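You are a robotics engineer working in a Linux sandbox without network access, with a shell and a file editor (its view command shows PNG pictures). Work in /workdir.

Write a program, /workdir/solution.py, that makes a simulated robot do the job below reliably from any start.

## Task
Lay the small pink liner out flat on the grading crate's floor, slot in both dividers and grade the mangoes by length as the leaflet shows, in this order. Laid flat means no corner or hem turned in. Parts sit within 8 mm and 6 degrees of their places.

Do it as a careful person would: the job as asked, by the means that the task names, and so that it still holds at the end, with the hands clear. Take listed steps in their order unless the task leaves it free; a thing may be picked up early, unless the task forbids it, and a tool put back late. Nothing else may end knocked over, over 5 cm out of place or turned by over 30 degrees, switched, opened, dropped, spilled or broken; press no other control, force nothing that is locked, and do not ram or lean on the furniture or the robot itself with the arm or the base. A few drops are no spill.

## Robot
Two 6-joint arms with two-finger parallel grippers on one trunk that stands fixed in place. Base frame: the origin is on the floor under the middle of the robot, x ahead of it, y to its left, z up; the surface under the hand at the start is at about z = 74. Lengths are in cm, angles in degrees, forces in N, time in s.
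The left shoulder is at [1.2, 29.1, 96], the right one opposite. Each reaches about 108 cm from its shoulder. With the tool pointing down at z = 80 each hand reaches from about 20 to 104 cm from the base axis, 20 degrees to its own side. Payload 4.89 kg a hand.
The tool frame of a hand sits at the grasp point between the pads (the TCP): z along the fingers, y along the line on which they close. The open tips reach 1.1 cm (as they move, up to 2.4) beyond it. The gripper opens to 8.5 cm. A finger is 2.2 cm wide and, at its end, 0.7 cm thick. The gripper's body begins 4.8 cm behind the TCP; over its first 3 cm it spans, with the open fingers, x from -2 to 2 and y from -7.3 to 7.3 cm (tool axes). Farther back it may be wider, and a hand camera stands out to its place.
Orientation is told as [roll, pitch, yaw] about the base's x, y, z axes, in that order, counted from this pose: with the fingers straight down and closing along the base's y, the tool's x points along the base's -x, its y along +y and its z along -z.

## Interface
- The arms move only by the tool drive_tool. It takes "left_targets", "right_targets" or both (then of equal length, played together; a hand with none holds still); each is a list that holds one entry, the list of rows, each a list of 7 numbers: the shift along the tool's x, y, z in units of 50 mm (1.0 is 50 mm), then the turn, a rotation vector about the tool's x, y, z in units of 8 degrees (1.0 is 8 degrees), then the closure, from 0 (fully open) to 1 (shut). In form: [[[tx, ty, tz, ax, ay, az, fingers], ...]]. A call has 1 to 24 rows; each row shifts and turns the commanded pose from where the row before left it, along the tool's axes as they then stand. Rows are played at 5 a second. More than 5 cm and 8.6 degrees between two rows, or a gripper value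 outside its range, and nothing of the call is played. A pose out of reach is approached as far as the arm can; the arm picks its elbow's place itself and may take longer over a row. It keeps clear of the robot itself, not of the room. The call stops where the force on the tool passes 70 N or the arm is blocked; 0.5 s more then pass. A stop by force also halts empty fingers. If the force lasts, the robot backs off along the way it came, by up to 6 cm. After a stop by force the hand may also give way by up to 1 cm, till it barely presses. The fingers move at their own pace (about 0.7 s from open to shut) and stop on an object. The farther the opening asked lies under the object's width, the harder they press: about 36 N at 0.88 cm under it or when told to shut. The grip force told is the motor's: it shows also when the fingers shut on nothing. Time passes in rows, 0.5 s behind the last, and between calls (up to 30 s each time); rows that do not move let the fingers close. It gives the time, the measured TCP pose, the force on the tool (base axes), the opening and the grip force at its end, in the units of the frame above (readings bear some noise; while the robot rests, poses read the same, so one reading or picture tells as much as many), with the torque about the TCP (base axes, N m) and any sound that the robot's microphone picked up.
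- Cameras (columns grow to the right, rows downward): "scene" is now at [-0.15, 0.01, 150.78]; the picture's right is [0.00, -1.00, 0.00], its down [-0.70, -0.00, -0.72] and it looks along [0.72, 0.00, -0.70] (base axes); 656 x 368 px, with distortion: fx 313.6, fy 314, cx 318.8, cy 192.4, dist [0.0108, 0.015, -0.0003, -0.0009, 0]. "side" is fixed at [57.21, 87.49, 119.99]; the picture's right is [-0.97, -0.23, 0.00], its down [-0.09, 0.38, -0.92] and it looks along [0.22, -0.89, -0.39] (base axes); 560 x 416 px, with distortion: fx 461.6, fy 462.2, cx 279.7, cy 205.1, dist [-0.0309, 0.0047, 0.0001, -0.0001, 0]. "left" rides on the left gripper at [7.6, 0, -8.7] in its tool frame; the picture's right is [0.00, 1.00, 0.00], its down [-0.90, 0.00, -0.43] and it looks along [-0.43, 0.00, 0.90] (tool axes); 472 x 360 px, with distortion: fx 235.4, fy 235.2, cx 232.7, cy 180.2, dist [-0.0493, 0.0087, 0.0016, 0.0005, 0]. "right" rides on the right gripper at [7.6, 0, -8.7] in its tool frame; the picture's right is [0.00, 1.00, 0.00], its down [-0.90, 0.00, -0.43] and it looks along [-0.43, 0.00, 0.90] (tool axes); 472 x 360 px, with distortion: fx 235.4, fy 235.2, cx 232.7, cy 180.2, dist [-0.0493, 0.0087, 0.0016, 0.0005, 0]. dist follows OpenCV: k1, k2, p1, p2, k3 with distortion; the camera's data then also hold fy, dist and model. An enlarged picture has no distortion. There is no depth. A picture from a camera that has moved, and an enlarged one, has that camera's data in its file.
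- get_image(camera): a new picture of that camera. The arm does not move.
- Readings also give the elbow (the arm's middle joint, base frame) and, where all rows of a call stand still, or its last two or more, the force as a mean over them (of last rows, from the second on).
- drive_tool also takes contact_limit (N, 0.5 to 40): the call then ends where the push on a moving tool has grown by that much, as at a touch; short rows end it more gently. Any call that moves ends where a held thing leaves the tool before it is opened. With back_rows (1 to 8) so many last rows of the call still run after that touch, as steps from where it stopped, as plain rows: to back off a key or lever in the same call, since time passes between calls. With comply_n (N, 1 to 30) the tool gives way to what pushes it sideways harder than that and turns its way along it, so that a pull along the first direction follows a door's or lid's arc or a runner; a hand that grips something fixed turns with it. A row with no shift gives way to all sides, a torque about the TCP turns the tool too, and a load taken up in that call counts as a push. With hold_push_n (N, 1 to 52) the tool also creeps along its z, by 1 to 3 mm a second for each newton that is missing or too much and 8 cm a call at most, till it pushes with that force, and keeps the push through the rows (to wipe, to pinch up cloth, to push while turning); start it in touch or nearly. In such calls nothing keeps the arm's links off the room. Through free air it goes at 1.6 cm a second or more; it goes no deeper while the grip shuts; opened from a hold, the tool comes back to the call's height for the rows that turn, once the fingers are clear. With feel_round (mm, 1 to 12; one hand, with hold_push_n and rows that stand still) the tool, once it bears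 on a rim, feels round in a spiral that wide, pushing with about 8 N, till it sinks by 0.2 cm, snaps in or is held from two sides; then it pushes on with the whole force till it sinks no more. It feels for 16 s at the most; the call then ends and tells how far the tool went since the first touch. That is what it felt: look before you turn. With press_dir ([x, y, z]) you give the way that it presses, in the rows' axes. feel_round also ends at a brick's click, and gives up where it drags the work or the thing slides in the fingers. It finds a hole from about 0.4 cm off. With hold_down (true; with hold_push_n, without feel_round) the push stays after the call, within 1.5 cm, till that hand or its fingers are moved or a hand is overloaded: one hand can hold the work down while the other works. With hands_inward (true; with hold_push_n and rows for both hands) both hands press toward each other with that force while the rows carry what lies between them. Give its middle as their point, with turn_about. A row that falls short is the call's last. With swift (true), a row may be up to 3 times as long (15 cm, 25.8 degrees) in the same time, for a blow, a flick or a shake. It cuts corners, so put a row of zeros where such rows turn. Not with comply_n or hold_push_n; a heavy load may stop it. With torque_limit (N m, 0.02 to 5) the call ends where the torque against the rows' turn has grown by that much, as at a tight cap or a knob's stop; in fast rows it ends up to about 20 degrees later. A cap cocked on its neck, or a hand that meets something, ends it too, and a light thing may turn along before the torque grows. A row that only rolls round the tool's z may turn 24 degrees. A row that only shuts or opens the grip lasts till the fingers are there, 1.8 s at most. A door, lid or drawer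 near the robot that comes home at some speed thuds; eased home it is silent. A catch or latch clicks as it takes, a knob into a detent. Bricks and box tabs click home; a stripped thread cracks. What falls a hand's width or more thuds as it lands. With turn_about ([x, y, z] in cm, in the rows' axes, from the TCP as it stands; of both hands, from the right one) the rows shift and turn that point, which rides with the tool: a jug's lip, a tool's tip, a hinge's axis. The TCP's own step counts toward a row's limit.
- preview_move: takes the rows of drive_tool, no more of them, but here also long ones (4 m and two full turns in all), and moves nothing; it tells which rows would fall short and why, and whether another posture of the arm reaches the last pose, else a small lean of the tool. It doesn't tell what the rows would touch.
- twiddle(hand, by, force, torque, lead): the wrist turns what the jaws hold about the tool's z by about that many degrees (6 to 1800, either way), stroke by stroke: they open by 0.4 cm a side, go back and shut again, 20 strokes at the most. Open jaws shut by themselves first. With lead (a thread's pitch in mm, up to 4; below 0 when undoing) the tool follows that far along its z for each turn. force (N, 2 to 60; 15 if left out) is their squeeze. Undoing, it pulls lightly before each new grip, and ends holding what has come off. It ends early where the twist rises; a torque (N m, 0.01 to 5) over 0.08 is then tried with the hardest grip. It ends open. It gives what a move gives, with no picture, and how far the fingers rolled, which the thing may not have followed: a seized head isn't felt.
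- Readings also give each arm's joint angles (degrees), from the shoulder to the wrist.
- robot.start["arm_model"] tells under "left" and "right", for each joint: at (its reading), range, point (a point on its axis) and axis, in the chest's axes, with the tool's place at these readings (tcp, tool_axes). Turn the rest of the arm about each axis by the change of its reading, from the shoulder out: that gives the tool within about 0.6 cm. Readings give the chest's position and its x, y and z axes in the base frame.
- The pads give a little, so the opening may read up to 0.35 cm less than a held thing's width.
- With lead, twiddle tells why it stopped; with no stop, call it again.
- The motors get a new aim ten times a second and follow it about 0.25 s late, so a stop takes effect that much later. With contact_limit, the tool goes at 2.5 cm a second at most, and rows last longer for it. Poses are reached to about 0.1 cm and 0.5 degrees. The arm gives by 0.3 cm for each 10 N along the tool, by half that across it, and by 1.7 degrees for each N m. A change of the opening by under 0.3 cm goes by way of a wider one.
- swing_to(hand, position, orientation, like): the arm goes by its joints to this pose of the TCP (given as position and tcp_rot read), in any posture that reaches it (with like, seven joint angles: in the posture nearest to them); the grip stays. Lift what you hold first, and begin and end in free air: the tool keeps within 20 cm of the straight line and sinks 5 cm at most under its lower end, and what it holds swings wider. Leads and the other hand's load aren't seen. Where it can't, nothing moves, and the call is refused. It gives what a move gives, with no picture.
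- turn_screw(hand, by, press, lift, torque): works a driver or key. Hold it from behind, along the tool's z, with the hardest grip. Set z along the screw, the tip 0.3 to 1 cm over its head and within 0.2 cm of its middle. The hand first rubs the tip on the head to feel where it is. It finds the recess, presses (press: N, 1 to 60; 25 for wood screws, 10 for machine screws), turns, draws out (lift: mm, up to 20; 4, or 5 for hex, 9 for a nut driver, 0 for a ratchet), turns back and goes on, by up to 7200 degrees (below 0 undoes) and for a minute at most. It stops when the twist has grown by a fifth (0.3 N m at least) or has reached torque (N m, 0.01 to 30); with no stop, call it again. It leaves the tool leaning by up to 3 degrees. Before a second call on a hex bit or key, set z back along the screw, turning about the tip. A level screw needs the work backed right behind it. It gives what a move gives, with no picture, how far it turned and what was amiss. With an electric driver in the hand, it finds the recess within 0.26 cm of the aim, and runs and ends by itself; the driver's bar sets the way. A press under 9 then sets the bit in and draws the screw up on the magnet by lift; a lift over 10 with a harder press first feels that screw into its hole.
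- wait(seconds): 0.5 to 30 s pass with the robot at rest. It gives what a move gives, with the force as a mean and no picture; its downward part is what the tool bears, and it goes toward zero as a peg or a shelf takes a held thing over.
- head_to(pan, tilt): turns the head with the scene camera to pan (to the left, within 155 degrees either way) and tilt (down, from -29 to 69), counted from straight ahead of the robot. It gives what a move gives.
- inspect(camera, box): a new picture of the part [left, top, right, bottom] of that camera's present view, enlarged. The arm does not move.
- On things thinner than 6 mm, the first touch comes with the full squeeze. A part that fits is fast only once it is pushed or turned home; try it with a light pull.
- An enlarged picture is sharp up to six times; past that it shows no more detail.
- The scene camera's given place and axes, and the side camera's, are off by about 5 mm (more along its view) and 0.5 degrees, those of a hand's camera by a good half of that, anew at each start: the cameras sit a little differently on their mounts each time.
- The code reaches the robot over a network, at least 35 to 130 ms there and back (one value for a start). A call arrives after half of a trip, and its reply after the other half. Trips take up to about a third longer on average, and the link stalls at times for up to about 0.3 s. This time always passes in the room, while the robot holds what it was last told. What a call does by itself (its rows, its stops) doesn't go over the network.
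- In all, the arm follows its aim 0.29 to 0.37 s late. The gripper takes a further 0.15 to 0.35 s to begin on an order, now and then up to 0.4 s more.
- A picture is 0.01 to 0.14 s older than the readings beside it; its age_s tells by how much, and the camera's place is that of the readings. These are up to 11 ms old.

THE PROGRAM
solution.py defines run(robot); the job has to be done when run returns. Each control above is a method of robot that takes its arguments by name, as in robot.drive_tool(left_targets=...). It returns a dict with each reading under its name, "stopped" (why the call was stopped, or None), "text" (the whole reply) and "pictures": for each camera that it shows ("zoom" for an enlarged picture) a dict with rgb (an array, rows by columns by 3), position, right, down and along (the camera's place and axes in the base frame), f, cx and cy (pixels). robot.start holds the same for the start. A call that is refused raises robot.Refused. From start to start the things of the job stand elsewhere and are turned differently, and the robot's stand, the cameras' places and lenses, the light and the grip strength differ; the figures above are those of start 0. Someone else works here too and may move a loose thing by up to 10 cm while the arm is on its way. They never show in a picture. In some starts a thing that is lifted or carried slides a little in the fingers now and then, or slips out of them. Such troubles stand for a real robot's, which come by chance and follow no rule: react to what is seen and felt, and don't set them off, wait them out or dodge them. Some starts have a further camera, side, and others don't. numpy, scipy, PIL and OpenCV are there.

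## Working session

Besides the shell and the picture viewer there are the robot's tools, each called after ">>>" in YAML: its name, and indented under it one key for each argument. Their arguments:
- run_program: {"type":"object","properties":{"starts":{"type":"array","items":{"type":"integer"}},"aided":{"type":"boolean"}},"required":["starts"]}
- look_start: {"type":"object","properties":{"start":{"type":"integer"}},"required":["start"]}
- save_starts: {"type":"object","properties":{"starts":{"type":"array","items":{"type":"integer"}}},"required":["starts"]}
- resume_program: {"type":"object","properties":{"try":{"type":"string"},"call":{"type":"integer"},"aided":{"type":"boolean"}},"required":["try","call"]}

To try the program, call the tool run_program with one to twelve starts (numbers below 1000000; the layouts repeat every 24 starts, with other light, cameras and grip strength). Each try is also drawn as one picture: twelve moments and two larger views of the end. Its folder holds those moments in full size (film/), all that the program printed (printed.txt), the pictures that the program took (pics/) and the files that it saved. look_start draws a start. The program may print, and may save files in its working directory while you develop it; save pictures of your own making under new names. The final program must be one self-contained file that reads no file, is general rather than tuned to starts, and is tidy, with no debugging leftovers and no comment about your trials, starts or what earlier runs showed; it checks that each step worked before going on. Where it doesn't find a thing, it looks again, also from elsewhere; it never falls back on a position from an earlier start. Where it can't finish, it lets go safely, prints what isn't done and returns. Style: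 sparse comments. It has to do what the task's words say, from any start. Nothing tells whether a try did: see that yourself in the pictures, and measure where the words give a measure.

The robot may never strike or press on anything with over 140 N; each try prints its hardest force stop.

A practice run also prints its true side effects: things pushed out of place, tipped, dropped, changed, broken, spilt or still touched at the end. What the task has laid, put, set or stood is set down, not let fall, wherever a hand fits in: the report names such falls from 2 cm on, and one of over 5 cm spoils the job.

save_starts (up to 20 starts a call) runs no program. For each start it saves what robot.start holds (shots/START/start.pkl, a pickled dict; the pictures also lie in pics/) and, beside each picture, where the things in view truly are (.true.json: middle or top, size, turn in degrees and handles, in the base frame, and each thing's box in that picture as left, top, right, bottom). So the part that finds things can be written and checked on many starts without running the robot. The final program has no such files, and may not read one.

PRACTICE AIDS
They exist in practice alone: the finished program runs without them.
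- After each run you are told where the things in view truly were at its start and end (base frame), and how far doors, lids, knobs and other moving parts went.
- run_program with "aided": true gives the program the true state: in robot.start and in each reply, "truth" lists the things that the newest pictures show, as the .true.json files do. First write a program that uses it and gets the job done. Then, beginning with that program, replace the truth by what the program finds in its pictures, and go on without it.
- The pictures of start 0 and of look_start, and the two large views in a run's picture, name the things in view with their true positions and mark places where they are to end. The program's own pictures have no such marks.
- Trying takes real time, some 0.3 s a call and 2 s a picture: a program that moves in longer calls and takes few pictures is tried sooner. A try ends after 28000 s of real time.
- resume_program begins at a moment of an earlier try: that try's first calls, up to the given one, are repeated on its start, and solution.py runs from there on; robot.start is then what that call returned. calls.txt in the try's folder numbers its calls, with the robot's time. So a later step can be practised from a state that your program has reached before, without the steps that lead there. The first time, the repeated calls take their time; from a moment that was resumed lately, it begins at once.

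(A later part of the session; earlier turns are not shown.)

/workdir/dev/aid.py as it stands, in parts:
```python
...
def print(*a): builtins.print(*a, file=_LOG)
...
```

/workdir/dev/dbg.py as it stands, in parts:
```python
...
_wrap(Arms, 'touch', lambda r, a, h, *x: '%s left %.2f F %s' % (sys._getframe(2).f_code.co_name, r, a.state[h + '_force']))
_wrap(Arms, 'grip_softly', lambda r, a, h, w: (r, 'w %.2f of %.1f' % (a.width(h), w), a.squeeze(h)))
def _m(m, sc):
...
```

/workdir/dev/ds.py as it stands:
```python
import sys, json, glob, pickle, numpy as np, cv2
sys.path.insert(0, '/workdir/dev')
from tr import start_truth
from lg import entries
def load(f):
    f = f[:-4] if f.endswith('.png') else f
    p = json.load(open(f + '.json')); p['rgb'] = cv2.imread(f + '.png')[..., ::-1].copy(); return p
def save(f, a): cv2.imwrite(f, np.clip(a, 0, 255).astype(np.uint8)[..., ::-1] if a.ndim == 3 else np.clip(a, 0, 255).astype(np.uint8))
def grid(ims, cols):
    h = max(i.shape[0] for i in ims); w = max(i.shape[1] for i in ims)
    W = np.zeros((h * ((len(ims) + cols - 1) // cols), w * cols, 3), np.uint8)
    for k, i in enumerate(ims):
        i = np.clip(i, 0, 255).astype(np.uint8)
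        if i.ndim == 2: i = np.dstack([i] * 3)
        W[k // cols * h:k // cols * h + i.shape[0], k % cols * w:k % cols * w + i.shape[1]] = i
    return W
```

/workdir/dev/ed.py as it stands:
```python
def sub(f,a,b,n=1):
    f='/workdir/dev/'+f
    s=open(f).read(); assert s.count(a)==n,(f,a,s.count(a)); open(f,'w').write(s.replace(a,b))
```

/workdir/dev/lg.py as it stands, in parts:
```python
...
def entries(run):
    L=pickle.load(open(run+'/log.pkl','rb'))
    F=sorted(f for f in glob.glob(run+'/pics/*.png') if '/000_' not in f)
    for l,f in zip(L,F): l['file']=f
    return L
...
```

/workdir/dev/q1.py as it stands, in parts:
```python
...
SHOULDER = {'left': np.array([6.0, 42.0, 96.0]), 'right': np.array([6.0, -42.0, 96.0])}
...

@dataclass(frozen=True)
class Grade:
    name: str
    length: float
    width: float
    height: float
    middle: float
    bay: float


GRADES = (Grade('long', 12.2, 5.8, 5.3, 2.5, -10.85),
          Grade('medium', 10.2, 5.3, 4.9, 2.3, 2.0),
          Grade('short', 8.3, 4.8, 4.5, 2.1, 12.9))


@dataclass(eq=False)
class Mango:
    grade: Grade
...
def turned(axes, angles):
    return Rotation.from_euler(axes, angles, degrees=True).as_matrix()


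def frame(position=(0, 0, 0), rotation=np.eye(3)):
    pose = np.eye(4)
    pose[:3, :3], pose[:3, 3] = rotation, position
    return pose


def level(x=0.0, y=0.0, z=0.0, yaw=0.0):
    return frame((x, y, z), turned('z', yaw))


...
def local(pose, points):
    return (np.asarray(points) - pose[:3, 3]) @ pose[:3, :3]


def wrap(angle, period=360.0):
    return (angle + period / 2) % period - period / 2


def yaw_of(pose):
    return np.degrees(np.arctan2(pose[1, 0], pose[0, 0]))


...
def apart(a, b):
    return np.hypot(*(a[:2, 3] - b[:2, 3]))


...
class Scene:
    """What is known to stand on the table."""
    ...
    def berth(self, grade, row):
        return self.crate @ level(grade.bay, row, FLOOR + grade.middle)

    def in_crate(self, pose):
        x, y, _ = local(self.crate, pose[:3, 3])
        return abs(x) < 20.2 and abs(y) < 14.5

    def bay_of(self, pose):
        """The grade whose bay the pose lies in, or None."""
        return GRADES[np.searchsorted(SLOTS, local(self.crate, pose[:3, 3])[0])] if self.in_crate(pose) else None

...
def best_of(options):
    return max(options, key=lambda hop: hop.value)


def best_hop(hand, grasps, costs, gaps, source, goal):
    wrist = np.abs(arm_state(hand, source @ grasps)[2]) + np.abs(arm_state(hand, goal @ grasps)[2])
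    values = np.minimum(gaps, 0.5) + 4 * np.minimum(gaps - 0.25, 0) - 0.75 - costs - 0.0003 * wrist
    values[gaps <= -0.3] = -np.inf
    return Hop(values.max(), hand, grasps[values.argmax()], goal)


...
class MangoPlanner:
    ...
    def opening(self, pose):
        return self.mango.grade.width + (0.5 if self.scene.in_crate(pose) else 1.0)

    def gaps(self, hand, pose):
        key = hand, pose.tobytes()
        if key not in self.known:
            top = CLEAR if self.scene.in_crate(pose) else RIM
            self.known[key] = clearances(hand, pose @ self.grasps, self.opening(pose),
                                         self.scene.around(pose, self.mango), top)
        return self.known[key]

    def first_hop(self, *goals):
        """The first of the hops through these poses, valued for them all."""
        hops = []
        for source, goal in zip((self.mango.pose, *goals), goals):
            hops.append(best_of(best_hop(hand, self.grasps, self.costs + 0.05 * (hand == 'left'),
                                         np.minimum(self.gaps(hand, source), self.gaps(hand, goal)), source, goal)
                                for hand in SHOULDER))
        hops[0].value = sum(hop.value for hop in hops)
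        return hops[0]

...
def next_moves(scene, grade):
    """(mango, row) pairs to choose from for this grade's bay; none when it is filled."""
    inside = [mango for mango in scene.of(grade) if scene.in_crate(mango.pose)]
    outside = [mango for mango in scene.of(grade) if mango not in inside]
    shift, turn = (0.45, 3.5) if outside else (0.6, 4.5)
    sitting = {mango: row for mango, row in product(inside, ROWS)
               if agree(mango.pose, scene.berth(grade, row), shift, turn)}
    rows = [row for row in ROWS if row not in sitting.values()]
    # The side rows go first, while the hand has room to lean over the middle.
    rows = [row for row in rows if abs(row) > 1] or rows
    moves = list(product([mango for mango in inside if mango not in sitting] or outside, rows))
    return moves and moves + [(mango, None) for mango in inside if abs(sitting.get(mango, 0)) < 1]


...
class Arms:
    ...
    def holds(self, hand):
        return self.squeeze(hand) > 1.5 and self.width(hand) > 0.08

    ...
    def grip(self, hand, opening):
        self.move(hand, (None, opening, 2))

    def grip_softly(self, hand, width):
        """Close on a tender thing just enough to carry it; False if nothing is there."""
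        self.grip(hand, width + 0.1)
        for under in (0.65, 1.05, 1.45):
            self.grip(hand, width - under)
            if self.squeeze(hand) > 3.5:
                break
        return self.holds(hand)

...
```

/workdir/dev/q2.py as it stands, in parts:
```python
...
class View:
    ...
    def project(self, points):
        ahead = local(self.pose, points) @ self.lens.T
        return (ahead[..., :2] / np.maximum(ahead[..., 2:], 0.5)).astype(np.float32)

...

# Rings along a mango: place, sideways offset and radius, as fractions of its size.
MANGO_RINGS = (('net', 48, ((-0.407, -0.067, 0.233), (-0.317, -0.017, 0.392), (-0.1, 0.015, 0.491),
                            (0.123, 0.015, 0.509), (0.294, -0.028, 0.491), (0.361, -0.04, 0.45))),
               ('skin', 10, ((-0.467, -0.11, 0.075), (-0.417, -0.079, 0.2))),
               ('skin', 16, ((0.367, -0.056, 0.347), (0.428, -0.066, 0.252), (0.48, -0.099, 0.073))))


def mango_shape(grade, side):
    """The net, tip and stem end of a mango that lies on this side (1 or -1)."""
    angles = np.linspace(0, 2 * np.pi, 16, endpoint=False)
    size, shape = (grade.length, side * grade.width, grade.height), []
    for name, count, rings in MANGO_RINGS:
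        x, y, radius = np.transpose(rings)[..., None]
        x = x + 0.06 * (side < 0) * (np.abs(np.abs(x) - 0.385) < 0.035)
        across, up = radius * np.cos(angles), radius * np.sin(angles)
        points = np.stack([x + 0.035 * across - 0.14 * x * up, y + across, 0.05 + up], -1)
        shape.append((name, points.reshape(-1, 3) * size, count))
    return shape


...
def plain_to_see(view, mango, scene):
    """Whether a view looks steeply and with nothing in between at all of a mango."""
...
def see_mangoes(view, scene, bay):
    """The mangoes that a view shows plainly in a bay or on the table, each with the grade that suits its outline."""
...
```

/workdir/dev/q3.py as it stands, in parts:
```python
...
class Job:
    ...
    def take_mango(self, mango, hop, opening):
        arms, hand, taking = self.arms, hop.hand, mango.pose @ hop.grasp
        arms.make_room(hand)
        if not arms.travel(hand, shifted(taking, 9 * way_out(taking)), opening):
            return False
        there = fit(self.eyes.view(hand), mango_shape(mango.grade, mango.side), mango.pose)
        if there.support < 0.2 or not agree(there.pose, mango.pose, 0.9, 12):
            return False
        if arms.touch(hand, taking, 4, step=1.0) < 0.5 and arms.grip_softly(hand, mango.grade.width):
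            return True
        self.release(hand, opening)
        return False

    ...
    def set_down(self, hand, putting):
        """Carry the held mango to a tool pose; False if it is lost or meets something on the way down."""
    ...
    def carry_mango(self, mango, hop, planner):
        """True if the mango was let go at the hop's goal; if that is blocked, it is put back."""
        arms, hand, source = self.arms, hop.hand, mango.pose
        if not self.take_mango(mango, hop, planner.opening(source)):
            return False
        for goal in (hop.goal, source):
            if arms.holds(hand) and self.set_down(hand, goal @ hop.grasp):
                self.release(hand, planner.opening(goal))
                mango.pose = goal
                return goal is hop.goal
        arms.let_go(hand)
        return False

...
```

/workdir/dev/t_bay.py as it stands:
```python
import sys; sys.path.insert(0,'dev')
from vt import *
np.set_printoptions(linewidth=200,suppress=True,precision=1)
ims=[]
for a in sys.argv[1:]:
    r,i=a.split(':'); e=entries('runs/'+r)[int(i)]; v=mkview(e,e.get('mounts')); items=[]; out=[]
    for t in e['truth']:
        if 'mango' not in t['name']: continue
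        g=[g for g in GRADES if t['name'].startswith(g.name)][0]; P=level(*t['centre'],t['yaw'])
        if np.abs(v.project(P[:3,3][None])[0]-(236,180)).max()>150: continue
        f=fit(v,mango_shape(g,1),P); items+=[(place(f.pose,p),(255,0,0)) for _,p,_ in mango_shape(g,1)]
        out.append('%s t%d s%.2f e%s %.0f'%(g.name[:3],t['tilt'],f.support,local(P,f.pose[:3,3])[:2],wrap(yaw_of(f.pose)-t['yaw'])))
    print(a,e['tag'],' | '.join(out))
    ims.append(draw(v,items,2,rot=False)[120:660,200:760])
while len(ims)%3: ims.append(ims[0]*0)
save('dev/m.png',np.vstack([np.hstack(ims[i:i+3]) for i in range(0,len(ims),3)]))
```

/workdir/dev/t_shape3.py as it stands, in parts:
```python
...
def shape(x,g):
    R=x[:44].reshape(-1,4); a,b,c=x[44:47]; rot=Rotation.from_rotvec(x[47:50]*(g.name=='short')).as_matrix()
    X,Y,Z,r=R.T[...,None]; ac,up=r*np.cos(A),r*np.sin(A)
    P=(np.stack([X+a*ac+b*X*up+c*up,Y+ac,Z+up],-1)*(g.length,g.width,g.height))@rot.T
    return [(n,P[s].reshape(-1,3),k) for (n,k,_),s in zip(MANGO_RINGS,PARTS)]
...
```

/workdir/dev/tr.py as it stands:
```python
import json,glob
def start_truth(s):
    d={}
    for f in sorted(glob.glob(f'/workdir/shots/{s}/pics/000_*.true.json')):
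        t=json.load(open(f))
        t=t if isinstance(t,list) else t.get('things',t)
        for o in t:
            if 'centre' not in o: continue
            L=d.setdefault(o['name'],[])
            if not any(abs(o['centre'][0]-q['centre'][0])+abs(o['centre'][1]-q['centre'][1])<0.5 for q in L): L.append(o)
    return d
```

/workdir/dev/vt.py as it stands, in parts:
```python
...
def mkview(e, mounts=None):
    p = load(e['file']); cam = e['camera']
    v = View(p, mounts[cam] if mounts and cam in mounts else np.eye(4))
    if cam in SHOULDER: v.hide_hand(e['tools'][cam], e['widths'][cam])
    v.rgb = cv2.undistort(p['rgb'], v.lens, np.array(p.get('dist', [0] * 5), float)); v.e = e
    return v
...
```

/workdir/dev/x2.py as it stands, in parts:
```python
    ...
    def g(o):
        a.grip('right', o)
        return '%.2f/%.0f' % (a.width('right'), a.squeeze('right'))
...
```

```bash
cd /workdir/dev; python3 - <<'E'
from ed import sub
sub('q1.py','''@dataclass(frozen=True)
class Grade:
    name: str
    length: float
    width: float
    height: float
    middle: float
    bay: float


GRADES = (Grade('long', 12.2, 5.8, 5.3, 2.5, -10.85),
          Grade('medium', 10.2, 5.3, 4.9, 2.3, 2.0),
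          Grade('short', 8.3, 4.8, 4.5, 2.1, 12.9))
''','''@dataclass(frozen=True)
class Grade:
    name: str
    length: float
    width: float
    height: float
    middle: float  # height of its middle as it lies
    nod: float     # how far its stem end dips as it lies
    heel: float    # tilt to set it down with, so that it does not rock over
    pinch: float   # opening that holds it without a bruise
    bay: float


GRADES = (Grade('long', 12.2, 5.8, 5.3, middle=2.5, nod=0, heel=-1.5, pinch=5.06, bay=-10.85),
          Grade('medium', 10.2, 5.3, 4.9, middle=2.3, nod=0, heel=-4, pinch=4.61, bay=2.0),
          Grade('short', 8.3, 4.8, 4.5, middle=2.1, nod=7, heel=3, pinch=4.18, bay=12.9))
''')
sub('q1.py','''    def grip_softly(self, hand, width):
        """Close on a tender thing just enough to carry it; False if nothing is there."""
        self.grip(hand, width + 0.1)
        for under in (0.65, 1.05, 1.45):
            self.grip(hand, width - under)
''','''    def grip_softly(self, hand, pinch):
        """Close on a tender thing just enough to carry it; False if nothing is there."""
        for under in (0, 0.45, 0.9):
            self.grip(hand, pinch - under)
''')
sub('q1.py',"(0.5 if self.scene.in_crate(pose) else 1.0)","(0.5 if self.scene.in_crate(pose) else 0.9)")
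sub('q1.py','''    def gaps(self, hand, pose):
        key =''','''    def landing(self, pose):
        return pose @ frame(rotation=turned('xy', self.mango.grade.heel * np.array([0.8, 0.6])))

    def gaps(self, hand, pose):
        key =''')
sub('q1.py','''            hops.append(best_of(best_hop(hand, self.grasps, self.costs + 0.05 * (hand == 'left'),
                                         np.minimum(self.gaps(hand, source), self.gaps(hand, goal)), source, goal)
                                for hand in SHOULDER))''','''            gaps = {hand: np.minimum(self.gaps(hand, source), self.gaps(hand, self.landing(goal))) for hand in SHOULDER}
            hops.append(best_of(best_hop(hand, self.grasps, self.costs + 0.05 * (hand == 'left'), gaps[hand], source, goal)
                                for hand in SHOULDER))''')
sub('q1.py',"(0.45, 3.5) if outside else (0.6, 4.5)","(0.45, 3.5) if outside else (0.55, 4.0)")
sub('q3.py',"arms.grip_softly(hand, mango.grade.width)","arms.grip_softly(hand, mango.grade.pinch)")
sub('q3.py','''        for goal in (hop.goal, source):
            if arms.holds(hand) and self.set_down(hand, goal @ hop.grasp):''','''        for goal, landing in ((hop.goal, planner.landing(hop.goal)), (source, source)):
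            if arms.holds(hand) and self.set_down(hand, landing @ hop.grasp):''')
sub('q2.py','''# Rings along a mango: place, sideways offset and radius, as fractions of its size.
MANGO_RINGS = (('net', 48, ((-0.407, -0.067, 0.233), (-0.317, -0.017, 0.392), (-0.1, 0.015, 0.491),
                            (0.123, 0.015, 0.509), (0.294, -0.028, 0.491), (0.361, -0.04, 0.45))),
               ('skin', 10, ((-0.467, -0.11, 0.075), (-0.417, -0.079, 0.2))),
               ('skin', 16, ((0.367, -0.056, 0.347), (0.428, -0.066, 0.252), (0.48, -0.099, 0.073))))
''','''# Rings along a mango: x, y, z and radius, as fractions of its size.
MANGO_RINGS = (('net', 48, ((-0.402, -0.063, 0.121, 0.182), (-0.321, -0.032, 0.043, 0.371),
                            (-0.147, 0.011, 0.005, 0.472), (0.122, 0.011, 0.09, 0.497),
                            (0.287, -0.026, 0.121, 0.481), (0.363, -0.034, 0.107, 0.426))),
               ('skin', 10, ((-0.469, -0.133, -0.02, 0.065), (-0.416, -0.073, 0.01, 0.19))),
               ('skin', 16, ((0.357, -0.03, 0.303, 0.256), (0.419, -0.068, 0.109, 0.253), (0.476, -0.097, 0.159, 0.049))))
''')
sub('q2.py','''        x, y, radius = np.transpose(rings)[..., None]
        x = x + 0.06 * (side < 0) * (np.abs(np.abs(x) - 0.385) < 0.035)
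        across, up = radius * np.cos(angles), radius * np.sin(angles)
        points = np.stack([x + 0.035 * across - 0.14 * x * up, y + across, 0.05 + up], -1)
        shape.append((name, points.reshape(-1, 3) * size, count))''','''        x, y, z, radius = np.transpose(rings)[..., None]
        x = x + 0.06 * (side < 0) * (np.abs(np.abs(x) - 0.385) < 0.033)
        across, up = radius * np.cos(angles), radius * np.sin(angles)
        points = np.stack([x + 0.035 * across - (0.152 * x + 0.013) * up, y + across, z + up], -1)
        shape.append((name, points.reshape(-1, 3) * size @ turned('y', grade.nod).T, count))''')
sub('dbg.py',"'w %.2f of %.1f'","'w %.2f of %.2f'")
E
cat t_all2.py; cat dry.py | head -30; grep -l '~' ../runs/03*/log.txt
```

```text
import sys; sys.path.insert(0,'dev')
from vt import *
np.set_printoptions(linewidth=200,suppress=True)
M=pickle.load(open('dev/mounts.pkl','rb'))
_ls=least_squares
def least_squares(*a):
    r=_ls(*a); print('  p90 %.2f'%np.percentile(np.abs(r.fun),90),end=' '); return r
for r in RUNS[:6]:
    E=entries(r); m=M[os.path.basename(r)]
    V=[(e['camera'],mkview(e)) for e in E if e['tag']=='cal']; C=tcrate(E[2]['truth']); t=time.time()
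    res=calibrate(V,C@level(.4,-.4,0,.7)); print(r[-2:],res and local(C,res[0][:3,3]).round(2),[len(floor_holes(v,C)[0]) for _,v in V],'%.1fs'%(time.time()-t))
    out=[]; sc=Scene(C)
    for e in E:
        tag=e['tag']
        if tag not in('liner','slid','crate','holder','bay','survey'): continue
        v=mkview(e,m); t=time.time()
        if tag in('liner','slid'):
            s=see_flat_liner(v,level(78,35,TABLE)); ed=see_table_edge(v,s); out.append('%s %s'%(s[:2,3].round(1),ed is not None and ed[0,3].round(1)))
        if tag=='crate':
            c=see_crate(v,C@level(5,3)); sc.slotted=[x for x in SLOTS if slot_filled(v,sc.slot(x))]
            n=sum(abs(t['centre'][2]-79.5)<.25 for t in e['truth'] if t['name']=='crate divider')
            out.append('c%s %d/%d'%(c is not None,len(sc.slotted),n))
        if tag=='holder': out.append('H%d'%len(see_spare_dividers(v,sc)))
        if tag in('bay','survey'):
            sc.crate=tcrate(e['truth']) if tcrate(e['truth']) is not None else sc.crate
            ms=see_mangoes(v,sc); TM=[Mango([g for g in GRADES if t['name'].startswith(g.name)][0],level(*t['centre'],t['yaw'])) for t in e['truth'] if 'mango' in t['name'] and 'centre' in t]
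            out.append('%s%d/%d'%(tag[0],sum(any(a.grade is b.grade and agree(a.pose,b.pose,.5,5) for b in TM) for a in ms),sum(plain_to_see(v,b,sc) for b in TM))+('' if all(any(a.grade is b.grade and agree(a.pose,b.pose,.5,5) for b in TM) for a in ms) else '!'))
            if tag=='bay': f=fit(v,CRATE_SHAPE,sc.crate,1.0); out[-1]+='(%.2f)'%f.support
    print('   ',' '.join(out))
import sys, time; sys.path.insert(0,'/workdir/dev')
from tr import start_truth
exec(open('/workdir/dev/q1.py').read())
CR={13:(80.1,-17.8,-5),16:(80.1,-4.1,-179)}
import json
for s in ([int(a) for a in sys.argv[1:]] or range(24)):
    T=start_truth(s); t=json.load(open(f'/workdir/shots/{s}/pics/000_scene.true.json')); t=t if isinstance(t,list) else t.get('things',t)
    f=[o for o in t if o['name']=="grading crate's floor"]
    C=level(*f[0]['top'][:2],0,f[0]['yaw']) if f else level(*CR[s][:2],0,CR[s][2])
    sc=Scene(C); out=[]; t0=time.time()
    sc.mangoes=[Mango(g,level(*m['centre'][:2],TABLE+g.middle,m['yaw'])) for g in GRADES for m in T[g.name+' netted mango']]
    D=[level(*d['centre'],d['yaw']) for d in T['crate divider']]
    far,near=sorted(SLOTS,key=lambda x:-apart(sc.slot(x),level(*SHOULDER['left'])))
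    sc.spare=[D[0]]; h=divider_hop(sc,'left',D[1],far); out.append('D%.1f'%h.value)
    if h.value<-1.5: out.append('(%.1f %.1f)'%(divider_hop(sc,'left',D[1],near).value,divider_hop(sc,'right',sc.slot(near),far).value))
    sc.spare=[]; sc.slotted=[far]; out.append('D%.1f'%divider_hop(sc,'left',D[0],near).value); sc.slotted=[far,near]
    mids={tuple((a.pose[:2,3]+b.pose[:2,3])/2) for a in sc.mangoes for b in sc.mangoes}
    sc.spots=[p for p in mids if reachable('right',tool((*p,CLEAR)))]
    for g in GRADES:
        out.append('|')
        for _ in range(12):
            mv=next_moves(sc,g)
            if not mv: break
            P={m:MangoPlanner(sc,m) for m,_ in mv}
            h,m=max(((P[m].plan(r),m) for m,r in mv),key=lambda o:o[0].value)
            gap=min(P[m].gaps(h.hand,p)[(P[m].grasps==h.grasp).all((1,2))][0] for p in (m.pose,h.goal))
            out.append('%s%s%.1f/%.1f'%('' if sc.in_crate(h.goal) else 'T','L' if h.hand=='left' else '',h.value,gap))
            if not np.isfinite(h.value): out.append('FAIL %s'%m.pose[:2,3]); break
            m.pose=h.goal
    print(s,' '.join(out),'%.0fs'%(time.time()-t0))
../runs/030_start0/log.txt
../runs/031_start2/log.txt
../runs/031_start9/log.txt
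```

```bash
cd /workdir; cat > dev/t_m.py <<'E'
import sys; sys.path.insert(0,'dev')
from vt import *
from multiprocessing import Pool
cv2.setNumThreads(1)
GN={g.name:g for g in GRADES}
def one(r):
    out=[]; n=0; errs=[]
    for i,e in enumerate(entries(r)):
        if e['tag'] not in('look_into_bay','look_at') or 'file' not in e or i%int(sys.argv[1]): continue
        v=mkview(e,e['mounts']); S=pickle.loads(e['scene']); sc=Scene(S['crate'],S['slotted'],[],[Mango(GN[g],p,s) for g,p,s in S['mangoes']])
        TM=[(Mango(GN[t['name'].split()[0]],level(*t['centre'],t['yaw'])),t['tilt']) for t in e['truth'] if 'mango' in t['name'] and 'centre' in t]
        bay=None
        if e['tag']=='look_into_bay': bay=min(GRADES,key=lambda g:abs(local(sc.crate,v.eye)[0]-g.bay) if 0 else np.abs(v.project(sc.berth(g,0)[:3,3][None])[0]-(233,180)).sum())
        ms=see_mangoes(v,sc,bay)
        for b,t in TM:
            if sc.bay_of(b.pose) is not bay: continue
            a=[a for a in ms if apart(a.pose,b.pose)<2]
            if a:
                a=a[0]; n+=1; er=(apart(a.pose,b.pose),wrap(yaw_of(a.pose)-yaw_of(b.pose))); errs.append(er)
                if a.grade is not b.grade or er[0]>0.4 or abs(er[1])>3.5 or (a.side<0)!=(t>90): out.append('p%d %s t%d as %s %d %.1f %.0f'%(i,b.grade.name,t,a.grade.name,a.side,*er))
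            elif plain_to_see(v,b,sc): out.append('p%d miss %s t%d'%(i,b.grade.name,t))
        out+=['p%d ghost'%i for a in ms if all(apart(a.pose,b.pose)>=2 for b,_ in TM)]
    return r,n,out,np.abs(errs).mean(0).round(2) if errs else None
with Pool(2) as p:
    for o in p.imap(one,sorted(sum((glob.glob('runs/'+a) for a in sys.argv[2:]),[]))): print(*o)
E
time python3 dev/t_m.py 1 '034_*' 031_start2 031_start9 030_start0
```

```text
runs/030_start0 65 ['p70 miss medium t6', 'p70 miss medium t16', 'p74 medium t6 as short -1 1.4 179', 'p74 miss medium t16', 'p74 miss medium t6', 'p75 miss short t14', 'p75 miss short t17', 'p75 short t6 as short 1 0.4 -5', 'p79 miss short t17'] [0.14 3.59]
runs/031_start2 48 ['p37 short t16 as short 1 0.1 4', 'p77 medium t6 as short -1 1.4 -179'] [0.16 5.15]
runs/031_start9 71 ['p26 short t16 as short -1 0.3 171', 'p70 miss medium t16', 'p70 miss medium t6', 'p70 miss medium t16', 'p71 miss short t17', 'p71 miss short t17', 'p73 miss short t17', 'p73 miss short t17'] [0.1  3.24]
runs/034_start123 63 ['p73 medium t6 as short -1 1.4 179', 'p73 medium t6 as short -1 1.5 179', 'p73 miss medium t18', 'p74 miss short t17'] [0.15 6.52]
runs/034_start124 65 ['p69 miss medium t6', 'p69 miss medium t14', 'p70 short t6 as short 1 0.4 -4'] [0.13 0.86]
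runs/034_start127 0 [] None
runs/034_start130 82 ['p74 miss medium t6', 'p74 miss medium t6', 'p74 miss medium t15', 'p76 miss medium t6', 'p76 miss medium t6', 'p76 miss medium t15', 'p80 miss medium t6', 'p80 miss medium t15', 'p82 miss medium t6', 'p82 miss medium t15', 'p85 miss medium t6', 'p85 miss medium t6', 'p85 miss medium t15', 'p86 miss short t14', 'p86 miss short t17', 'p88 miss short t17', 'p94 miss short t18', 'p94 miss short t14', 'p94 miss short t17', 'p97 miss short t18', 'p97 miss short t14', 'p97 miss short t17', 'p100 miss short t18', 'p100 miss short t14', 'p100 miss short t17'] [0.09 0.94]
runs/034_start132 58 ['p73 miss medium t16', 'p73 medium t6 as short -1 1.5 -180', 'p74 miss short t17'] [0.14 4.1 ]
runs/034_start133 67 ['p40 miss long t5', 'p42 long t6 as medium 1 1.2 4', 'p42 miss long t5', 'p47 miss long t6', 'p53 medium t6 as short 1 0.8 1', 'p56 miss medium t6', 'p58 medium t6 as short 1 0.7 -0', 'p60 medium t6 as short 1 0.8 1', 'p62 miss medium t6', 'p62 medium t6 as short 1 0.7 -0', 'p65 medium t6 as short 1 0.8 -0', 'p66 medium t6 as short -1 1.4 -180', 'p66 medium t6 as short -1 1.4 179', 'p66 miss medium t6', 'p67 miss long t6', 'p68 medium t6 as short 1 0.8 -0'] [0.22 6.21]
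runs/034_start135 59 ['p61 miss medium t6', 'p62 miss short t17', 'p62 miss short t15'] [0.1  0.83]
runs/034_start136 46 ['p66 medium t6 as short -1 1.5 178', 'p66 miss medium t20', 'p67 short t14 as short 1 0.4 -2', 'p67 miss short t18'] [0.16 4.62]
runs/034_start138 61 ['p59 miss medium t14', 'p60 miss short t17', 'p64 miss short t17', 'p67 short t17 as short -1 1.1 174'] [0.14 4.1 ]
runs/034_start139 53 ['p65 miss medium t6', 'p66 miss short t14'] [0.08 0.93]
runs/034_start140 57 ['p64 short t15 as short 1 0.1 -5', 'p66 miss short t15', 'p66 miss short t7'] [0.11 0.88]
runs/034_start142 61 ['p64 miss medium t17', 'p65 miss short t17'] [0.09 0.87]
real	1m57.317s
user	3m45.548s
sys	0m0.634s
```

```bash
cd /workdir; sed -i 's/for p in (m.pose,h.goal))/for p in (m.pose,P[m].landing(h.goal)))/' dev/dry.py; (timeout 560 python3 dev/dry.py 0 1 2 3 4 5 6 7 8 9 10 11 > /tmp/d1 &  timeout 560 python3 dev/dry.py 12 13 14 15 16 17 18 19 20 21 22 23 > /tmp/d2; wait); cat /tmp/d1 /tmp/d2
```

```text
0 D-0.3 D-0.3 | -0.5/0.5 -0.5/0.5 -0.5/0.4 | -0.4/0.6 -0.6/0.4 -0.3/0.6 | -0.4/0.6 -0.5/0.5 T-0.7/0.6 -0.3/0.7 15s
1 D-1.5 D-0.3 | -0.5/0.7 -0.5/0.4 -0.5/0.4 | -0.4/0.6 T-0.9/0.7 -0.6/0.4 T-1.3/0.2 -0.3/0.7 | -0.4/0.6 -0.5/0.5 -0.5/0.5 21s
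2 D-0.6 D-0.3 | -0.6/0.4 -0.9/1.0 L-0.6/0.4 T-1.0/0.5 -0.5/0.4 | -0.4/0.6 T-0.9/0.7 -0.6/0.4 -0.3/0.7 | -0.4/0.6 -0.5/0.5 T-0.7/0.6 -0.3/0.7 24s
3 D-0.5 D-0.3 | -0.5/0.7 -0.8/0.7 -0.5/0.5 -0.7/0.2 | -0.4/0.6 T-0.9/0.6 -0.6/0.4 T-0.8/0.4 -0.3/0.7 | -0.4/0.6 -0.5/0.5 -0.4/0.5 26s
4 D-0.6 D-0.3 | -0.6/0.4 -0.9/1.1 L-0.6/0.4 -0.6/0.4 | -0.4/0.6 -0.9/0.6 -0.6/0.4 T-0.6/0.6 -0.3/0.7 | -0.4/0.6 -0.5/0.5 T-0.6/0.5 -0.3/0.7 31s
5 D-0.6 D-0.3 | -0.6/0.4 -0.9/1.1 L-0.6/0.4 T-1.1/0.4 -0.5/0.4 | -0.4/0.6 T-0.9/0.6 -0.6/0.4 T-1.0/0.3 -0.3/0.7 | -0.4/0.6 -0.5/0.5 T-0.7/0.6 -0.3/0.7 35s
6 D-1.5 D-0.3 | -0.5/0.5 -0.6/0.4 -0.7/0.2 | -0.4/0.6 -0.6/0.4 T-0.6/0.6 -0.3/0.7 | -0.4/0.6 -0.5/0.5 T-3.3/-0.2 -0.3/0.7 22s
7 D-1.5 D-0.3 | -0.5/0.7 -0.5/0.5 T-0.9/0.4 -0.4/0.5 | -0.4/0.6 -0.6/0.3 T-0.6/0.6 -0.3/0.7 | -0.4/0.6 -0.5/0.5 -0.5/0.4 20s
8 D-1.5 D-0.3 | -0.5/0.7 -0.5/0.5 -0.4/0.5 | -0.4/0.6 -0.6/0.3 -0.3/0.6 | -0.4/0.6 -0.5/0.5 -0.3/0.7 11s
9 D-0.6 D-0.3 | -0.5/0.4 -1.0/1.1 L-0.6/0.4 T-0.9/0.5 -0.6/0.4 | -0.4/0.6 -0.6/0.4 T-0.7/0.5 -0.3/0.7 | -0.4/0.6 -0.5/0.5 T-0.7/0.8 -0.3/0.7 25s
10 D-0.3 D-0.3 | -0.5/0.5 -0.7/0.3 T-0.8/0.7 -0.4/0.5 | -0.4/0.6 -0.6/0.4 T-0.7/0.6 -0.3/0.7 | -0.4/0.6 -0.5/0.5 T-0.7/0.8 -0.3/0.7 22s
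11 D-1.5 D-0.3 | -0.5/0.5 -0.6/0.4 T-1.0/0.4 -0.5/0.5 | -0.4/0.6 -0.8/0.2 T-0.6/0.6 -0.3/0.7 | -0.4/0.6 -0.5/0.5 T-0.7/0.6 -0.3/0.7 17s
12 D-0.5 D-0.3 | -0.5/0.7 -0.5/0.5 T-0.8/0.5 -0.4/0.5 | -0.4/0.6 -0.6/0.4 -0.3/0.6 | -0.4/0.6 -0.5/0.5 -0.3/0.6 13s
13 D-inf (-0.6 -0.3) D-0.4 | -0.4/0.7 -0.5/0.5 -0.4/0.5 | -0.4/0.6 -0.8/0.8 -0.5/0.4 -0.4/0.6 | -0.5/0.4 -0.6/0.4 -0.6/0.3 10s
14 D-0.6 D-0.3 | -0.6/0.4 -0.9/1.1 L-0.6/0.4 T-1.8/0.1 -0.5/0.4 | -0.4/0.6 T-1.0/0.5 -0.6/0.4 T-0.8/0.5 -0.3/0.7 | -0.4/0.6 -0.5/0.5 T-0.7/0.7 -0.3/0.7 28s
15 D-0.3 D-0.3 | -0.5/0.5 -0.5/0.5 T-1.0/0.5 -0.4/0.5 | -0.4/0.6 -0.6/0.4 -0.3/0.7 | -0.4/0.6 -0.5/0.5 -0.3/0.6 13s
16 D-0.5 D-0.3 | -0.5/0.5 -0.7/0.3 -0.5/0.5 | -0.4/0.6 -0.6/0.4 -0.3/0.6 | -0.4/0.6 -0.4/0.5 T-0.7/0.7 -0.3/0.7 16s
17 D-1.1 D-0.3 | -0.5/0.4 -0.9/1.1 L-0.6/0.4 T-1.0/0.4 -0.5/0.4 | -0.4/0.6 T-1.0/0.5 -0.6/0.4 T-0.8/0.4 -0.3/0.7 | -0.4/0.6 -0.5/0.5 T-0.7/0.6 -0.3/0.7 27s
18 D-0.3 D-0.3 | -0.5/0.5 -0.5/0.5 T-0.9/0.5 -0.4/0.5 | -0.4/0.6 -0.6/0.4 -0.3/0.5 | -0.4/0.6 -0.5/0.5 T-0.6/0.5 -0.3/0.7 26s
19 D-1.5 D-0.3 | -0.5/0.5 -0.5/0.5 -0.4/0.5 | -0.4/0.6 -0.6/0.4 -0.3/0.6 | -0.4/0.6 -0.5/0.5 T-0.6/0.5 -0.3/0.7 20s
20 D-0.3 D-0.3 | -0.5/0.5 -0.7/0.3 -0.4/0.5 | -0.4/0.6 -0.6/0.4 -0.3/0.7 | -0.4/0.6 -0.5/0.5 -0.3/0.6 11s
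21 D-0.3 D-0.3 | -0.5/0.5 -0.5/0.5 T-0.8/0.5 -0.4/0.5 | -0.4/0.6 T-0.9/0.6 -0.6/0.4 T-0.9/0.3 -0.3/0.7 | -0.4/0.6 -0.5/0.5 -0.3/0.7 23s
22 D-0.5 D-0.3 | -0.5/0.5 -0.5/0.5 T-0.8/0.5 -0.4/0.5 | -0.4/0.6 -0.7/0.3 T-0.8/0.5 -0.3/0.7 | -0.4/0.6 -0.5/0.5 -0.3/0.6 15s
23 D-0.4 D-0.3 | -0.5/0.5 -0.5/0.5 T-0.8/0.7 -0.4/0.5 | -0.4/0.6 -0.7/0.3 T-0.8/0.4 -0.3/0.7 | -0.4/0.6 -0.5/0.5 -0.7/0.3 19s
```

```bash
cd /workdir; grep -E ' p7[234] see' runs/034_start123/log.txt; grep -E ' p(40|42|53|58) see' runs/034_start133/log.txt;  grep -E ' p(6[345]) see' runs/034_start142/log.txt; python3 dev/t_bay.py 034_start123:73 034_start123:74 034_start133:53 034_start133:42 034_start142:64 034_start142:65
```

```text
  888 c360 p72 see_mangoes sho<-0.04 -7.43 -2.3> e[0.0 0.0 -2 t14] sho<-0.10 7.85 -0.4> e[-0.1 0.1 -0 t17] sho<0.01 -0.11 -2.4> e[-0.0 -0.1 -3 t17]
  891 c362 p73 see_mangoes lon<-0.04 -7.54 -0.0> e[0.1 -0.1 -1 t5] lon<-0.02 -0.04 0.5> e[-0.0 -0.1 1 t6] lon<-0.01 7.57 0.8> e[-0.0 0.0 1 t6]
  894 c364 p74 see_mangoes med<-0.12 -7.47 0.6> e[-0.0 -0.0 -0 t6] med<-0.10 7.65 -0.6> e[0.0 0.1 1 t18] med<-0.13 0.16 -0.0> e[-0.1 -0.0 -1 t6]
  485 c197 p40 see_mangoes med<-0.27 -7.48 -3.5> e[-0.1 -0.1 -4 t6]
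  517 c210 p42 see_mangoes med<-0.23 -7.58 -1.2> e[-0.1 -0.1 -2 t6]
  688 c275 p53 see_mangoes sho<-0.05 8.03 -1.1> e[-0.1 0.1 -1 t17]
  775 c307 p58 see_mangoes sho<-0.08 8.19 -1.3> e[-0.0 0.2 -1 t14] sho<-0.35 -7.25 -1.2> e[-0.1 -0.0 -3 t7]
  802 c336 p63 see_mangoes sho<0.04 7.79 0.4> e[0.0 0.1 0 t17] sho<-0.00 -7.45 -2.0> e[0.1 0.1 -2 t14] sho<0.25 -0.20 -0.7> e[0.1 0.0 -4 t17]
  805 c338 p64 see_mangoes lon<-0.14 -7.71 0.8> e[-0.0 -0.0 -0 t5] lon<-0.15 0.07 0.3> e[-0.0 0.0 0 t5] lon<-0.06 7.79 1.3> e[-0.0 0.0 1 t5]
  807 c340 p65 see_mangoes med<0.06 7.85 1.2> e[0.1 0.1 1 t17] med<0.24 -7.45 -1.1> e[0.0 -0.0 -1 t6] med<-0.24 0.20 0.9> e[-0.1 0.0 -0 t6]
034_start123:73 look_into_bay lon t6 s0.85 e[-0. -0.] 0 | lon t6 s0.83 e[-0.1  0. ] 0 | lon t5 s0.87 e[ 0.1 -0. ] -1 | med t6 s0.37 e[-0.1  0. ] 0 | med t6 s0.40 e[-0.1  0. ] 1 | med t18 s0.25 e[0.1 0.3] 5 | sho t17 s0.31 e[-0.2  0.1] 2 | sho t14 s0.28 e[-0.1  0. ] 8 | sho t17 s0.31 e[-0.2  0.1] 3
034_start123:74 look_into_bay med t6 s0.84 e[-0.1  0. ] -1 | med t6 s0.88 e[-0.1 -0. ] 0 | med t18 s0.84 e[0. 0.] -1 | sho t17 s0.36 e[0.1 0.1] -3 | sho t14 s0.40 e[0.1 0. ] 1 | sho t17 s0.38 e[0.3 0.3] 10
034_start133:53 look_into_bay lon t6 s0.20 e[0.6 0. ] -1 | lon t6 s0.22 e[0.1 0.1] -0 | lon t5 s0.18 e[ 0.1 -0. ] -3 | med t6 s0.46 e[0.  0.1] -2 | med t6 s0.47 e[-0.1  0. ] 2 | med t6 s0.44 e[0.  0.1] 1 | sho t17 s0.82 e[-0.1  0.1] -1
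034_start133:42 look_into_bay lon t6 s0.43 e[-0.1 -0. ] -1 | lon t6 s0.48 e[-0.  0.] 0 | lon t5 s0.41 e[-0.1 -0. ] -1 | med t6 s0.77 e[-0.1  0.1] -0
034_start142:64 look_into_bay lon t5 s0.83 e[-0.1  0.1] -0 | lon t5 s0.82 e[-0.1 -0. ] 1 | lon t5 s0.73 e[-0.1  0. ] 0 | med t6 s0.47 e[-0. -0.] 0 | med t17 s0.33 e[-0.1 -0. ] 1 | med t6 s0.44 e[-0.1 -0. ] -1 | sho t17 s0.31 e[0.1 0.1] -1 | sho t14 s0.27 e[0.1 0.1] -0 | sho t17 s0.30 e[0.2 0.2] -4
034_start142:65 look_into_bay med t6 s0.85 e[-0.  0.] -0 | med t17 s0.76 e[0. 0.] 0 | med t6 s0.83 e[-0.1  0. ] -0 | sho t17 s0.41 e[0.3 0.2] -1 | sho t14 s0.43 e[0.3 0. ] 2 | sho t17 s0.39 e[ 0.3 -0. ] 1
```

```bash
cd /workdir; ls; ls dev | head -80; cat dev/build.sh; wc dev/q1.py dev/q2.py dev/q3.py dev/dbg.py
```

```text
__pycache__
dev
pics
runs
shots
solution.py
start0
aid.py
ba.py
base.py
build.sh
cal0_right.npy
dbg.py
dry.py
ds.py
e1.py
e2.py
e3.py
ed.py
exp.py
g.py
g2.py
g3.py
g4.py
jumps.py
lg.py
m.png
m2.png
mg.pkl
mont.py
mounts.pkl
p1.py
p2a.py
p2b.py
p3.py
pr.sh
q1.py
q2.py
q3.py
score.py
shape.npy
sheet0.png
sheet1.png
sum.py
t_all.py
t_all2.py
t_bay.py
t_c.py
t_c2.py
t_cal.py
t_crate.py
t_div.py
t_dv.py
t_err.py
t_h.py
t_held.py
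t_lin.py
t_lin2.py
t_look.py
t_m.py
t_mango.py
t_mango2.py
t_q.py
t_sc.py
t_shape.py
t_shape2.py
t_shape3.py
t_tilt.py
t_x.py
tilt.pkl
tr.py
util.py
vt.py
which.py
x1.py
x2.py
#!/bin/bash
cd /workdir
if [ "$1" = final ]; then cat dev/q1.py dev/q2.py dev/q3.py > solution.py; else cat dev/q1.py dev/q2.py dev/q3.py dev/dbg.py $2 > solution.py; fi
python3 -m py_compile solution.py && wc -l solution.py
  514  2664 21365 dev/q1.py
  380  2429 19924 dev/q2.py
  358  1800 17185 dev/q3.py
   96   729  5869 dev/dbg.py
 1348  7622 64343 total
```

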